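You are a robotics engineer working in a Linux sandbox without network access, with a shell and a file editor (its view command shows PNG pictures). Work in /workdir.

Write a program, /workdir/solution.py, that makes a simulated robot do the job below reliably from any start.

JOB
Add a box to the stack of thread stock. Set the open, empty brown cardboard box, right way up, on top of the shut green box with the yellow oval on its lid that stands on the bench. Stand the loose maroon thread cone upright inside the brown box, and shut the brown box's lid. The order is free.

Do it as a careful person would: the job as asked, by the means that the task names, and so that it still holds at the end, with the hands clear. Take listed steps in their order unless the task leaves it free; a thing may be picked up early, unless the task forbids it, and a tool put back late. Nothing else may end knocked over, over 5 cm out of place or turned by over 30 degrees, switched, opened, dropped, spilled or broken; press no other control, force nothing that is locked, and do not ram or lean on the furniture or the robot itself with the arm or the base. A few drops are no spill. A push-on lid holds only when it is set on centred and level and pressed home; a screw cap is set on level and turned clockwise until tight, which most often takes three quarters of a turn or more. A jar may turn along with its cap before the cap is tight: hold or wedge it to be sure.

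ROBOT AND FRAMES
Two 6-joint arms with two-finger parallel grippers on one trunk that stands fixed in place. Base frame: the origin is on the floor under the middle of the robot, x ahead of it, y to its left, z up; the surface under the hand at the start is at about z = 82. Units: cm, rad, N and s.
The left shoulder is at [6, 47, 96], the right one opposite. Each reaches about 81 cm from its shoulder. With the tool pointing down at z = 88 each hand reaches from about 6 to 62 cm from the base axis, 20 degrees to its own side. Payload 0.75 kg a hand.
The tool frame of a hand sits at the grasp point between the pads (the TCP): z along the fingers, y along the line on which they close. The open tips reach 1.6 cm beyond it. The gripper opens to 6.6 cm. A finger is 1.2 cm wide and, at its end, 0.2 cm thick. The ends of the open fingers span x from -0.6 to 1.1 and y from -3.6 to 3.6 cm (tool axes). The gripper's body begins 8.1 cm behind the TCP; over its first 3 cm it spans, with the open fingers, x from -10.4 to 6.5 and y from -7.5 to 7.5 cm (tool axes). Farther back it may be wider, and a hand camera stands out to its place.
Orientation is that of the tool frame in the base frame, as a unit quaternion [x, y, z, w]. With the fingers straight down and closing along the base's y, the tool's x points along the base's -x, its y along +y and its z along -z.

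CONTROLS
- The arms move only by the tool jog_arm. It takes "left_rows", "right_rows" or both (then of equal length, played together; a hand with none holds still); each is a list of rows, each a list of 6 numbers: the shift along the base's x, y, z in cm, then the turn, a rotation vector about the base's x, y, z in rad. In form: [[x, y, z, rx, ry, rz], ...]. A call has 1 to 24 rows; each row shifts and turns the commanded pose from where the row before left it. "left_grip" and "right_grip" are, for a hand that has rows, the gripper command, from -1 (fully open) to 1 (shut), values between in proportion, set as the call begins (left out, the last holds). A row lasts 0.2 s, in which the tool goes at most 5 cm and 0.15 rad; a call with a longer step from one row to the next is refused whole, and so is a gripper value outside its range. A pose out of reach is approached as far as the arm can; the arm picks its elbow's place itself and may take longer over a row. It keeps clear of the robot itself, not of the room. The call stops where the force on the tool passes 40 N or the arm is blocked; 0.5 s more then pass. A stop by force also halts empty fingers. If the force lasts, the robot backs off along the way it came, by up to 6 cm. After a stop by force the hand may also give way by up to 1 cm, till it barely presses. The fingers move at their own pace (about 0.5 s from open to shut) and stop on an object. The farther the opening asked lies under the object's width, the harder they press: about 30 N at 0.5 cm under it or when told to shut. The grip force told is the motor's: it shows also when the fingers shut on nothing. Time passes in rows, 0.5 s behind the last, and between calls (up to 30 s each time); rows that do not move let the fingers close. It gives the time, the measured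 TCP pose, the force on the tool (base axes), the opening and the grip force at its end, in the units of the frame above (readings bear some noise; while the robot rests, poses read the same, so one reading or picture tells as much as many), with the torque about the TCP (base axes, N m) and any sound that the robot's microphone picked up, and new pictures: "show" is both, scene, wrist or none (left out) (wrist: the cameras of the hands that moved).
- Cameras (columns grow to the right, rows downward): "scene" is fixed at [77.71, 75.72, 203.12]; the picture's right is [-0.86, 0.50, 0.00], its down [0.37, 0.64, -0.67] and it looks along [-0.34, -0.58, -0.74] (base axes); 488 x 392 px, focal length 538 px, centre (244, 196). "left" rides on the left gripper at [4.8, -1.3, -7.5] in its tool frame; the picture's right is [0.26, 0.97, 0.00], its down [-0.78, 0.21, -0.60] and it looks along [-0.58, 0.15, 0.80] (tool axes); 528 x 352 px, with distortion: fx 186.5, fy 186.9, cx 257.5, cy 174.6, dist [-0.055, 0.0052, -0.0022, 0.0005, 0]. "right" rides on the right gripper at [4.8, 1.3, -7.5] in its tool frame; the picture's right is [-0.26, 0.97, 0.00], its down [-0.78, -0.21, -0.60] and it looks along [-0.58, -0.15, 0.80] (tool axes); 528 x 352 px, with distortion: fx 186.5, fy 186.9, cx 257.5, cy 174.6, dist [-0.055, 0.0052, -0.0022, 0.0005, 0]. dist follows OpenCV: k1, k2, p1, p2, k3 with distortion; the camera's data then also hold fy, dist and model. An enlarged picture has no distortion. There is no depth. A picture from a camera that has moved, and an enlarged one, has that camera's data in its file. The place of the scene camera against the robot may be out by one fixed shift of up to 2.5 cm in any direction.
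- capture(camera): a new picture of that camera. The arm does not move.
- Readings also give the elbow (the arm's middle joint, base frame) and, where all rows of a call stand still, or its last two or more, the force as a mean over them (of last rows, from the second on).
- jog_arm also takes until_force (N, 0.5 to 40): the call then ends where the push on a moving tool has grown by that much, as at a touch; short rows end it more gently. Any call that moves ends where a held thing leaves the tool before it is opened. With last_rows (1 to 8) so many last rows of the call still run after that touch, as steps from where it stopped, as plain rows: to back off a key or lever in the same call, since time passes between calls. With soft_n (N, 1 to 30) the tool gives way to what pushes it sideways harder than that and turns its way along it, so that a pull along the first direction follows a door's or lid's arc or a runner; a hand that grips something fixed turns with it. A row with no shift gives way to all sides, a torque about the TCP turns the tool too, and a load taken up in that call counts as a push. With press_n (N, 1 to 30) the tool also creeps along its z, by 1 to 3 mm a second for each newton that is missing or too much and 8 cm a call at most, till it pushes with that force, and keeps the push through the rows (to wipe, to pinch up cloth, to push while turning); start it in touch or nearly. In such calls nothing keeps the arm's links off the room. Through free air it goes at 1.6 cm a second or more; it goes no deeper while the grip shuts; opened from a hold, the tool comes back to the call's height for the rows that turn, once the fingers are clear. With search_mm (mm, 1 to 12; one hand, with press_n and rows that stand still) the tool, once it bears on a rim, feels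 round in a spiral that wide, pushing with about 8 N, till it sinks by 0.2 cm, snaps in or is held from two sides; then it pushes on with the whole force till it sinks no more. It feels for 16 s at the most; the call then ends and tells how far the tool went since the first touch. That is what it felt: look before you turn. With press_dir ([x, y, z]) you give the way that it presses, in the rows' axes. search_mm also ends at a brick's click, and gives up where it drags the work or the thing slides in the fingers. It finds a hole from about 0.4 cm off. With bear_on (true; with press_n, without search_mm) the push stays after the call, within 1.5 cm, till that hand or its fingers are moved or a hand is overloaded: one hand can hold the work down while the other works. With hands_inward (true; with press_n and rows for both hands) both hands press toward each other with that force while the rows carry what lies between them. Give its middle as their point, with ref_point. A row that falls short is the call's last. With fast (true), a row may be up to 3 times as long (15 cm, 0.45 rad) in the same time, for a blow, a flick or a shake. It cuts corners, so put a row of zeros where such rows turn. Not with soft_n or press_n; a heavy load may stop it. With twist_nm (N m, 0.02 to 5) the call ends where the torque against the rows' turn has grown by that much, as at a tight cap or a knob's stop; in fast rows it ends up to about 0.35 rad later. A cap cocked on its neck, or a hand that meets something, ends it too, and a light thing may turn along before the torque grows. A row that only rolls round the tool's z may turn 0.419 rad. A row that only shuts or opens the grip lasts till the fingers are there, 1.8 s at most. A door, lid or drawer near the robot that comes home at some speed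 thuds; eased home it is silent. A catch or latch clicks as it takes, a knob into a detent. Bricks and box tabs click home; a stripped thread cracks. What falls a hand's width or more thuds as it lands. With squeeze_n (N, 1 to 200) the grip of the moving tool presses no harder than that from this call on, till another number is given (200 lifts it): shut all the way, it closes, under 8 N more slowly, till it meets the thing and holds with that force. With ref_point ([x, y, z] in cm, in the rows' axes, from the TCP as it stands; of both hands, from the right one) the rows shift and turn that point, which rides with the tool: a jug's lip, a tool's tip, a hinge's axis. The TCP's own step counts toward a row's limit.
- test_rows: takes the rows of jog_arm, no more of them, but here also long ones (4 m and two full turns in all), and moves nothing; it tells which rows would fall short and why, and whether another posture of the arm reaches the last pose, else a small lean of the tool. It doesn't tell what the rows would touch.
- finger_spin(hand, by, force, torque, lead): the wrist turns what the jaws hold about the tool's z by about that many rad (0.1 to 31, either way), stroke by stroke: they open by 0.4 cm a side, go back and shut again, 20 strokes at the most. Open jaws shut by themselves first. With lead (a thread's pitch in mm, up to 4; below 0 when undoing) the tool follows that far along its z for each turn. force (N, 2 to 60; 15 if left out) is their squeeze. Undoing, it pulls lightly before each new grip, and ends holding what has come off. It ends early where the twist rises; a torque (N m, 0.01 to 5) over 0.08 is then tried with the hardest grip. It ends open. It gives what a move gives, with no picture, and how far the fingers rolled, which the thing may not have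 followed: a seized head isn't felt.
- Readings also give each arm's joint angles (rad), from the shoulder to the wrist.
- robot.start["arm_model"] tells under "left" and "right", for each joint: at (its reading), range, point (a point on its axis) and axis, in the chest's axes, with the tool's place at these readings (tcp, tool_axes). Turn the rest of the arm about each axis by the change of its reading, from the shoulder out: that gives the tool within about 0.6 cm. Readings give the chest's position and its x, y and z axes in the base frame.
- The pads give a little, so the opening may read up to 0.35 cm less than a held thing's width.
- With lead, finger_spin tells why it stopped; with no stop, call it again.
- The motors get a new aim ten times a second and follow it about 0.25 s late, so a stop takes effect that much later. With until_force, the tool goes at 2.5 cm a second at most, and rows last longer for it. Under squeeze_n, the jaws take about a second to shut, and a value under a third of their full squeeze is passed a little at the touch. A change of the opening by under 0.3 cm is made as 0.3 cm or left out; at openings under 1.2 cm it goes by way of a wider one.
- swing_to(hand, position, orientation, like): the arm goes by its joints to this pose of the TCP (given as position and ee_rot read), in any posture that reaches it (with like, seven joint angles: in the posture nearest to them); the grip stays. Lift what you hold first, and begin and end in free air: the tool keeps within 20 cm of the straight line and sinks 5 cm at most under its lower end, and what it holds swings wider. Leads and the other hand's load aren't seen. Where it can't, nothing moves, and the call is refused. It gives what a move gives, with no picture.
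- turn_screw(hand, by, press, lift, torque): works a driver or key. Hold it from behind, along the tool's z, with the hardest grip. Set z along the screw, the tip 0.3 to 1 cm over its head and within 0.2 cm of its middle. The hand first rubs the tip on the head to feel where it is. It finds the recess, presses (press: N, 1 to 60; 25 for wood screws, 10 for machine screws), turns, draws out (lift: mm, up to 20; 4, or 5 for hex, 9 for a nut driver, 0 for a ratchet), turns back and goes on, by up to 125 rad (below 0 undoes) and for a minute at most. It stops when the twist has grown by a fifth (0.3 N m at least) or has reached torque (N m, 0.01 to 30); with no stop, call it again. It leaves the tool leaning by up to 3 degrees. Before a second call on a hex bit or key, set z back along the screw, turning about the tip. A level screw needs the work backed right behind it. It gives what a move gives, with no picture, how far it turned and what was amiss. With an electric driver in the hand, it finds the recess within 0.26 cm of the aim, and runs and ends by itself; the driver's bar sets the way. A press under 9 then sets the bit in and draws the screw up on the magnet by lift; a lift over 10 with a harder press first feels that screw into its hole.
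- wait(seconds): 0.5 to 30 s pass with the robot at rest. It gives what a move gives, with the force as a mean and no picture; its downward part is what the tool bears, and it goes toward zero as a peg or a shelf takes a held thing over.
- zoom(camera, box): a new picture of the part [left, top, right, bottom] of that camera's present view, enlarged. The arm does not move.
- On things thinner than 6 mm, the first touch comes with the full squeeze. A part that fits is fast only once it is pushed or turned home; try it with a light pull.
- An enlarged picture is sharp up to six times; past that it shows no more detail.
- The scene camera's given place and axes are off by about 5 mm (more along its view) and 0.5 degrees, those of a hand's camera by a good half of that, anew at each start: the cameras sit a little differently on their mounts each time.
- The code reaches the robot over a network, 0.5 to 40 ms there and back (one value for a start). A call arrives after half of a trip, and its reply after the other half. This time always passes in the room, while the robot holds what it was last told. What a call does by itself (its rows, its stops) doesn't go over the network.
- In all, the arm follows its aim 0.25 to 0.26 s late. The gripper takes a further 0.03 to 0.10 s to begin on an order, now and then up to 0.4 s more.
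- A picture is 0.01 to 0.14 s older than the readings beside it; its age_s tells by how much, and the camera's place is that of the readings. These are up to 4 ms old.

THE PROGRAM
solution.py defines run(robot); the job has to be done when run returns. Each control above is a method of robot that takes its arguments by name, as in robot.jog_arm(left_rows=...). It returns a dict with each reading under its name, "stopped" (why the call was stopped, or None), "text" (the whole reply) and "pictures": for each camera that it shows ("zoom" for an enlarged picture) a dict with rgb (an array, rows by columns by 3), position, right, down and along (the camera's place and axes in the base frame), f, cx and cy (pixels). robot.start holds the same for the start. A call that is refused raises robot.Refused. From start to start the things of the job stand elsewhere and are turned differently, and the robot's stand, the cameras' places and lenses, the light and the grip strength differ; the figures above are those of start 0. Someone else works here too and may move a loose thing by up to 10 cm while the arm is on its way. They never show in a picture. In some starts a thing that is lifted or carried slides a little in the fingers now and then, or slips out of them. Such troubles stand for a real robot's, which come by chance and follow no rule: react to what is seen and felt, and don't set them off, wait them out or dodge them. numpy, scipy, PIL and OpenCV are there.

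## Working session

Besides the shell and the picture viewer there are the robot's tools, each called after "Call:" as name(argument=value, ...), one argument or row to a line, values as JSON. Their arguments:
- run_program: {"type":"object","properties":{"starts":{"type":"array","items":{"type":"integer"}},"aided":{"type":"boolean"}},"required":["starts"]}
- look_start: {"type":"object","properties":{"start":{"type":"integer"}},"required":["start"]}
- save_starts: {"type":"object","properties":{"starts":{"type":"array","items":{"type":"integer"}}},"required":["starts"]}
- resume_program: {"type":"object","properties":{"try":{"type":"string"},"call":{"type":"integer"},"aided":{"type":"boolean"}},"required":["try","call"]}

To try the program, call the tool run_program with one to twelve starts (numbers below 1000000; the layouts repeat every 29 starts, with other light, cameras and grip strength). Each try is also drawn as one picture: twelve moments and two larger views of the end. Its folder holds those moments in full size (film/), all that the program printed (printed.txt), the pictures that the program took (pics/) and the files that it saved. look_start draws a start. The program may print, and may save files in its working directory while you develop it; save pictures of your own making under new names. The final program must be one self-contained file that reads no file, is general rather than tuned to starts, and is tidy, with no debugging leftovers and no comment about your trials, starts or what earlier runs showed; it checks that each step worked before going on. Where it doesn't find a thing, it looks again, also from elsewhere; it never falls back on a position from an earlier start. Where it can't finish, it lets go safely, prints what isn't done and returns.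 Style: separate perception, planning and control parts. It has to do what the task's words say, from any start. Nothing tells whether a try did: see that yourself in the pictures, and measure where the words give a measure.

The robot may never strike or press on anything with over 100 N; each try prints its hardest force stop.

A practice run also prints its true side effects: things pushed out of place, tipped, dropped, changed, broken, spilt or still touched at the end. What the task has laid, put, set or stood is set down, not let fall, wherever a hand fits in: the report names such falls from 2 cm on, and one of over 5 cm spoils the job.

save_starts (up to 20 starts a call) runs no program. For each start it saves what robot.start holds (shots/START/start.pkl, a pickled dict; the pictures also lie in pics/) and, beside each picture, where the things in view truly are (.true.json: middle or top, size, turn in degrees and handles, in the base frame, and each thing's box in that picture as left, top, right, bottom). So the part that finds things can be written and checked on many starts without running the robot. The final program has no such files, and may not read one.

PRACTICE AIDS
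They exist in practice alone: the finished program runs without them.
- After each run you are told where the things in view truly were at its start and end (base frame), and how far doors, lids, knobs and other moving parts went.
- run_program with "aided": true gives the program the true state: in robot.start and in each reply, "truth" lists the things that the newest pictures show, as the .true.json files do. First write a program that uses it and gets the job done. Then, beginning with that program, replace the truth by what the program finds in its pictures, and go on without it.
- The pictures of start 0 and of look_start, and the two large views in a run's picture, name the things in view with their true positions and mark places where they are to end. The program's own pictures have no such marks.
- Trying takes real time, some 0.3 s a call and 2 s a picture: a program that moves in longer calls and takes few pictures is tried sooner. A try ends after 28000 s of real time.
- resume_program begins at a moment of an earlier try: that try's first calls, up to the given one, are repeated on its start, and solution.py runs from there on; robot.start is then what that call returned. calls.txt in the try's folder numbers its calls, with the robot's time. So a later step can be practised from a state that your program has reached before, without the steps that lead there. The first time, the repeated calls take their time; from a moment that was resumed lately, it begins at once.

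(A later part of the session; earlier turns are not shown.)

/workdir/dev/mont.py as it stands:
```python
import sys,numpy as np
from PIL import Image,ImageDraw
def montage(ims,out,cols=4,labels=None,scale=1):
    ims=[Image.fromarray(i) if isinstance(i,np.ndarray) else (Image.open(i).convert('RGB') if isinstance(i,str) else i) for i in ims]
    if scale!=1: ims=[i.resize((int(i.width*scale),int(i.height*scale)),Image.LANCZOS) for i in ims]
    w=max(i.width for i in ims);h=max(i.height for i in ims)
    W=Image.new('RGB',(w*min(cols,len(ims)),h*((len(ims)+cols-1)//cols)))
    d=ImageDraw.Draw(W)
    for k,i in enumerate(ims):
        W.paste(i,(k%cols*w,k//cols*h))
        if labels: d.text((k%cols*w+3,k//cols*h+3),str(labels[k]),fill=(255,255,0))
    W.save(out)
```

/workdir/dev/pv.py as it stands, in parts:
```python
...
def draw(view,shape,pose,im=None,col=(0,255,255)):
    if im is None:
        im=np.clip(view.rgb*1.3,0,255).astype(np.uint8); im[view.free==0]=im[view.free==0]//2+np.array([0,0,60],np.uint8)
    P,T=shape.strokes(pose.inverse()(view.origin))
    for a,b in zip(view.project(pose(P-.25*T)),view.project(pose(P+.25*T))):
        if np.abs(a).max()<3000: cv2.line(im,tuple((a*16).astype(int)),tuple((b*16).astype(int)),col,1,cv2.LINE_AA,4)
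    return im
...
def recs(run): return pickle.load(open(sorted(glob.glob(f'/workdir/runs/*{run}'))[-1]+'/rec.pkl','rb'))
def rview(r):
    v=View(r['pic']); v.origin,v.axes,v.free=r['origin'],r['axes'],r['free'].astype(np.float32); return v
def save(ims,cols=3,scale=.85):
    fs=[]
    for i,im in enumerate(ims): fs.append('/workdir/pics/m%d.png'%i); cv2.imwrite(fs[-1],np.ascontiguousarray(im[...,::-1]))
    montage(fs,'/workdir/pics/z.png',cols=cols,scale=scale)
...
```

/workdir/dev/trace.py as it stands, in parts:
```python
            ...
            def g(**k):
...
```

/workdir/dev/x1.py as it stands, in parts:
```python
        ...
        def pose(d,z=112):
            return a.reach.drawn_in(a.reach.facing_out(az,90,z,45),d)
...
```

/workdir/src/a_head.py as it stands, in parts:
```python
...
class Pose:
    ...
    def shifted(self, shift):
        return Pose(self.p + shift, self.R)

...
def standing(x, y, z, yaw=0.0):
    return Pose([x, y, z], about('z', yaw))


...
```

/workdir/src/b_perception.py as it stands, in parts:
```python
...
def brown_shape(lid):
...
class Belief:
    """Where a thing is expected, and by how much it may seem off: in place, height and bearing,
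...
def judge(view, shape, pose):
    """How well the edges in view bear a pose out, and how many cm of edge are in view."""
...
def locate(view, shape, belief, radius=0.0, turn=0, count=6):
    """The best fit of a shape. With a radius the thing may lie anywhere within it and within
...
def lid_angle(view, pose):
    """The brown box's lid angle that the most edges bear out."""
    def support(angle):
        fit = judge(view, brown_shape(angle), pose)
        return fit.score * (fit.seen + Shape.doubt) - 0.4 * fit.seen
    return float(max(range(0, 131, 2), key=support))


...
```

```bash
cd /workdir && cut -c1-260 runs/013_start10/trace.txt | sed -n '121,200p'; grep -n "STOPPED" -B6 -A3 runs/013_start2/trace.txt | cut -c1-220
```

```text
171   grip right -1.00 -> 6.6
173   fit57 B wrist 0.61/113 t8.3 d[ 0.   2.2 -0.5] err[-0.3  0.1 -0.5] y2 t*0
175   fit58 B wrist 0.63/139 t1.8 d[ 2.2 -1.6  1.7] err[-0.1  0.   0.4] y0 t*0
178   fit59 B wrist 0.54/131 t5.6 d[ 0.3 -0.2 -1.1] err[-0.  -0.4 -0.5] y1 t*0
181   grip right -0.27 -> 4.2
182   fit60 B wrist 0.52/101 t5.5 d[-0.5 -1.2 -0.1] err[-1.6 -0.8 -1.5] y-8 t*0
191   grip right 1.00 -> 0.24 | B/G[ 26.5  11.8 -11.8] y-140 t0 C/B[ 50.6 -23.    4.7] t2 L110 => B/G[ 27.2  11.2 -11.7] y-143 t0 C/B[ 52.  -21.3   4.6] t2 L111
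191 put_box B/G[ 27.2  11.2 -11.7] y-143 t0 C/B[ 52.  -21.3   4.6] t2 L111 maxtilt 0
199   fit61 B scene 0.53/147 t7.1 d[-1.2  0.7  0. ] err[-0.8 -0.5  0.4] y-0 t*4
199   fit62 G scene 0.62/183 t0.0 d[-0.   0.1  0. ] err[-0.7 -0.7  0. ] y-0 t*0
205   set_down True at 1.2 stretch 55.9 lean 55
207   fit63 B scene 0.55/189 t7.4 d[ 2.1 -0.2  0. ] err[ 0.7 -0.6  0.2] y4 t*10
207   fit64 G scene 0.61/170 t0.1 d[ 0.  -0.1  0. ] err[-0.7 -0.7  0. ] y-0 t*0
215   set_down True at 2.3 stretch 54.6 lean 54
217   fit65 B scene 0.49/159 t5.8 d[-1.8  1.1 -0. ] err[-0.9 -0.2  1. ] y-1 t*8
217   fit66 G scene 0.61/160 t0.2 d[-0.1  0.2  0. ] err[-0.8 -0.7  0. ] y0 t*0
225   set_down True at 0.8 stretch 57.9 lean 50
227   fit67 B scene 0.55/191 t6.1 d[ 1.8 -0.2  0. ] err[ 1.  -1.3 -0.5] y3 t*10
227   fit68 G scene 0.61/170 t0.0 d[ 0.1 -0.1  0. ] err[-0.7 -0.8  0. ] y0 t*0
228   grip right -0.27 -> 4.18 | B/G[-0.5 -2.8  1.3] y2 t10 C/B[-26.5   0.7  -8.4] t2 L111 => B/G[ 0.3 -2.9 -0. ] y1 t0 C/B[-27.3   0.4  -7.1] t2 L111
235   fit69 B scene 0.34/196 t0.2 d[-4.4  6.2 -0. ] err[-2.9  6.1  0. ] y-2 t*0
236   fit70 B scene 0.31/195 t0.1 d[-2.2 -1.  -0. ] err[ -0.8  -1.1 -11.8] y-4 t*0
236   fit71 B scene 0.33/172 t0.1 d[-4.2 18.2 -0. ] err[-2.7 18.1  0. ] y-179 t*0
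237   fit72 B scene 0.31/195 t0.1 d[-8.  27.3 -0. ] err[ -0.7  -1.2 -11.8] y-4 t*0
237   fit73 B scene 0.28/181 t0.8 d[ 25.1 -25.5  -0. ] err[ 32.3 -54.    0. ] y100 t*0
238   fit74 B scene 0.35/171 t0.1 d[-0.1  0.1  0. ] err[-2.9 18.2  0. ] y-178 t*0
240   fit75 B wrist 0.48/139 t13.6 d[-2.   4.6  1. ] err[ -0.7   5.7 -10.9] y-1 t*0
240   fit76 B wrist 0.60/114 t4.3 d[-2.3  0.2  1.2] err[-0.6 -0.2  1.2] y-0 t*0
241   fit77 G scene 0.62/169 t0.2 d[-0.   0.1  0. ] err[-0.7 -0.7  0. ] y0 t*0
241   refresh lid 128 off [ 0.4 -2.1 11.8] yaw 1
241 put_cone B/G[ 0.3 -2.9 -0. ] y1 t0 C/B[-27.3   0.4  -7.1] t2 L111 maxtilt 11
242   fit78 C wrist 0.59/60 t2.9 d[0.2 0.1 0.5] err[-0.3 -0.1  0.1] y0 t*2
242   check_cone grip point [ 0.1 -0.1  6.5] lean 19
242   plan spot [ 1.5 -2. ] turn 30 lean 19
247   fit79 B wrist 0.46/113 t1.0 d[-0.6 -0.4  0.5] err[-0.6 -1.1  0.5] y-3 t*0
248   STOPPED stopped in row 9 (left hand): the force on the tool passed its limit at 40 N (the readings are from after the stop) (hand on the other arm); the commanded pose is now the measured one
248 SETBACK the left arm stopped: stopped in row 9 (left hand): the force on the tool passed its limit at 40 N (the readings are from after the stop) (hand on the other arm); the commanded pose is now the measured one
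248 recover B/G[ 0.3 -2.9 -0. ] y1 t0 C/B[ 4.3 -5.4 11.5] t12 L111 maxtilt 0
249   grip right -0.27 -> 4.18
257   fit80 B scene 0.37/203 t0.1 d[-3.8  3.1  0. ] err[-0.7 -0.6  0.3] y0 t*0
258   fit81 B scene 0.28/195 t0.1 d[ 6.8 -0.3  0. ] err[  9.9  -4.  -11.7] y42 t*0
258   fit82 B scene 0.36/203 t0.1 d[-3.7  2.9  0. ] err[-0.6 -0.8  0.1] y0 t*0
259   fit83 B scene 0.27/202 t1.3 d[-7. 18. -0.] err[  4.  -13.  -11.8] y0 t*0
259   fit84 B scene 0.30/133 t0.3 d[-21.9 -33.1  -0. ] err[-10.8 -64.1   0. ] y-147 t*0
260   fit85 B scene 0.39/203 t0.2 d[-0.  0.  0.] err[-0.6 -0.8  0.1] y0 t*0
262   fit86 B wrist 0.51/116 t2.3 d[14.6 22.3 -0.5] err[ 17.6  18.4 -12.2] y-8 t*0
262   fit87 B wrist 0.64/102 t2.2 d[-3.9  3.9  1.1] err[-0.7  0.   1.1] y-0 t*0
263   fit88 G scene 0.59/133 t0.1 d[0.1 0.  0. ] err[-0.6 -0.6  0. ] y-0 t*0
263   refresh lid 128 off [-2.5 -6.6 11.8] yaw -40
263 take_box B/G[-2.3 -6.8 -0. ] y-40 t0 C/B[-21.1 -13.9  -9.4] t5 L112 maxtilt 0
264   grip right -1.00 -> 6.6
266   fit89 B wrist 0.61/171 t0.6 d[ 0.1 -0.2  0.7] err[-0.3 -0.5  0.7] y0 t*0
270   grip right -0.27 -> 4.18
271   fit90 B wrist 0.54/108 t1.8 d[-0.1 -0.3 -0.1] err[-0.4 -0.6  0.5] y1 t*0
279   grip right 1.00 -> 0.2 | B/G[-2.3 -6.8 -0. ] y-40 t0 C/B[-21.1 -13.9  -9.4] t5 L112 => B/G[-2.1 -6.6 -0. ] y-40 t0 C/B[-21.1 -14.2  -9.4] t5 L112
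279 put_box B/G[-2.1 -6.6 -0. ] y-40 t0 C/B[-21.1 -14.2  -9.4] t5 L112 maxtilt 0
283   fit91 B scene 0.51/142 t10.9 d[-1.4  1.5  0. ] err[-0.9  0.   1. ] y-0 t*3
283   fit92 G scene 0.62/177 t0.0 d[-0.1 -0.   0. ] err[-0.7 -0.6  0. ] y0 t*0
288   set_down True at 1.9 stretch 49.6 lean 31
290   fit93 B scene 0.50/156 t4.4 d[0.3 0.3 0. ] err[-0.9 -0.   1. ] y-0 t*6
290   fit94 G scene 0.61/173 t0.1 d[-0.1  0.2 -0. ] err[-0.7 -0.6 -0. ] y0 t*0
299   set_down True at 0.7 stretch 51.7 lean 27
301   fit95 B scene 0.53/161 t8.3 d[-0.5  0.4  0. ] err[-1.7 -0.7 -0.1] y4 t*8
301   fit96 G scene 0.59/167 t0.0 d[ 0.1 -0.2  0. ] err[-0.7 -0.8  0. ] y-0 t*0
311   set_down True at 0.7 stretch 53.6 lean 26
313   fit97 B scene 0.51/184 t2.2 d[ 1.6 -0.9  0. ] err[-0.7 -0.8 -0.1] y-1 t*8
313   fit98 G scene 0.60/174 t0.0 d[-0.   0.2  0. ] err[-0.7 -0.7  0. ] y-0 t*0
314   grip right -0.27 -> 4.22 | B/G[ 1.1 -0.5  0.8] y-5 t8 C/B[-28.1  -5.9 -10.3] t5 L113 => B/G[ 1.8 -0.6 -0. ] y-5 t0 C/B[-28.8  -5.8  -9.5] t5 L113
320   fit99 B scene 0.37/195 t0.3 d[-4.7  7.6  0. ] err[-5.2  7.4  0.1] y2 t*0
321   fit100 B scene 0.33/197 t0.4 d[-2.4  0.3  0. ] err[ -2.9   0.1 -11.7] y3 t*0
321   fit101 B scene 0.34/196 t0.3 d[-4.7  7.6  0. ] err[-5.2  7.4  0.1] y2 t*0
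322   fit102 B scene 0.30/217 t0.1 d[ 1.3 11.   0. ] err[  6.2 -15.8 -11.7] y-1 t*0
322   fit103 B scene 0.33/201 t0.2 d[-5.5 25.9  0. ] err[-0.5 -1.   0.1] y1 t*0
323   fit104 B scene 0.38/195 t0.4 d[ 0.  -0.1  0. ] err[-5.2  7.3  0.1] y1 t*0
325   fit105 B wrist 0.48/113 t7.4 d[-14.3  11.9  -1.8] err[-15.   11.1 -13.6] y93 t*0
325   fit106 B wrist 0.49/116 t2.3 d[-0.3 -0.   1.1] err[-0.9 -0.3  1.1] y-2 t*0
327   fit107 B wrist 0.50/93 t8.5 d[-7.4 19.6  0. ] err[ -2.7  -6.5 -11.8] y6 t*0
327   fit108 B wrist 0.54/41 t1.2 d[-7.9 19.8  0.1] err[-3.1 -7.1  0.2] y-175 t*0
328   fit109 G scene 0.54/208 t0.0 d[-0. -0.  0.] err[-0.7 -0.7  0. ] y-0 t*0
328   refresh lid 128 off [ 8.2 -3.2 11.8] yaw 1
132-191   refresh lid 114 off [33.4 11.5  0. ] yaw 36
133-191 take_box B/G[ 32.1  11.5 -11.8] y-143 t0 C/B[ 57.9 -23.9   3. ] t3 L110 maxtilt 0
134-192   grip right -1.00 -> 6.59
135-194   fit56 B wrist 0.61/166 t8.1 d[1.8 1.1 0.7] err[0.6 0.7 0.7] y-1 t*0
136-197   grip right -0.27 -> 4.21
137-198   fit57 B wrist 0.46/82 t2.2 d[-0.6 -0.1  0.4] err[-1.9  1.7 -0.2] y-4 t*0
138:204   STOPPED stopped in row 1 (right hand): the force on the tool passed its limit at 40 N (the readings are from after the stop); the commanded pose is now the measured one
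139-204 SETBACK the right arm stopped: stopped in row 1 (right hand): the force on the tool passed its limit at 40 N (the readings are from after the stop); the commanded pose is now the measured one
140-204 recover B/G[ 31.9  12.1 -11.9] y-143 t0 C/B[ 58.2 -23.2   3.1] t3 L110 maxtilt 0
141-205   grip right -0.27 -> 4.21 | B/G[ 31.9  12.1 -11.9] y-143 t0 C/B[ 58.2 -23.2   3.1] t3 L110 => B/G[ 31.9  12.1 -11.8] y-143 t0 C/B[ 58.1 -23.3   3. ] t3 L110
```

```bash
cd /workdir/dev && cat > t13.py <<'EOF'
from pv import *
R={r['n']:r for r in recs('013_start10')}
ims=[]
for n in (12,69,61):
    r=R[n]; v=rview(r); t=r['truth']['B']
    T=standing(*t['centre'][:2],t['centre'][2]-4.85,t['yaw']).shifted([-.7,-.7,0])
    f=locate(v,brown_shape(110),Belief(T,1,1.5) if n!=61 else Belief(T,1,1,.4,4,T([0,-10,8])))
    print(n,f.score,f.seen,f.pose.p-T.p,f.pose.tilt,lid_angle(v,f.pose))
    print([ (a,round((lambda g:g.score*(g.seen+20)-.4*g.seen)(judge(v,brown_shape(a),f.pose)))) for a in range(90,131,4)])
    ims.append(draw(v,brown_shape(110),f.pose))
save(ims,3,1.0)
EOF
python t13.py; grep -h SOUND ../runs/013*/trace.txt | cut -c1-200 | head
```

```text
12 0.5564644683163917 229 [ 0.08 -0.29  0.01] 0.2100684272944806 124.0
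[(90, 26), (94, 29), (98, 35), (102, 36), (106, 44), (110, 47), (114, 46), (118, 47), (122, 51), (126, 50), (130, 48)]
69 0.5630387045147632 176 [-0.02  0.02  0.  ] 0.12933889396869722 110.0
[(90, 3), (94, 2), (98, 20), (102, 18), (106, 14), (110, 40), (114, 12), (118, 14), (122, 6), (126, -7), (130, -9)]
61 0.5655918328416819 154 [ 0.02 -0.26  0.02] 3.4706561549040824 110.0
[(90, 9), (94, 12), (98, 10), (102, 18), (106, 17), (110, 37), (114, 15), (118, 11), (122, 13), (126, 6), (130, 4)]
214   SOUND ['heard: thud']
446   SOUND ['heard: thud']
235   SOUND ['heard: thud']
238   SOUND ['heard: thud']
```

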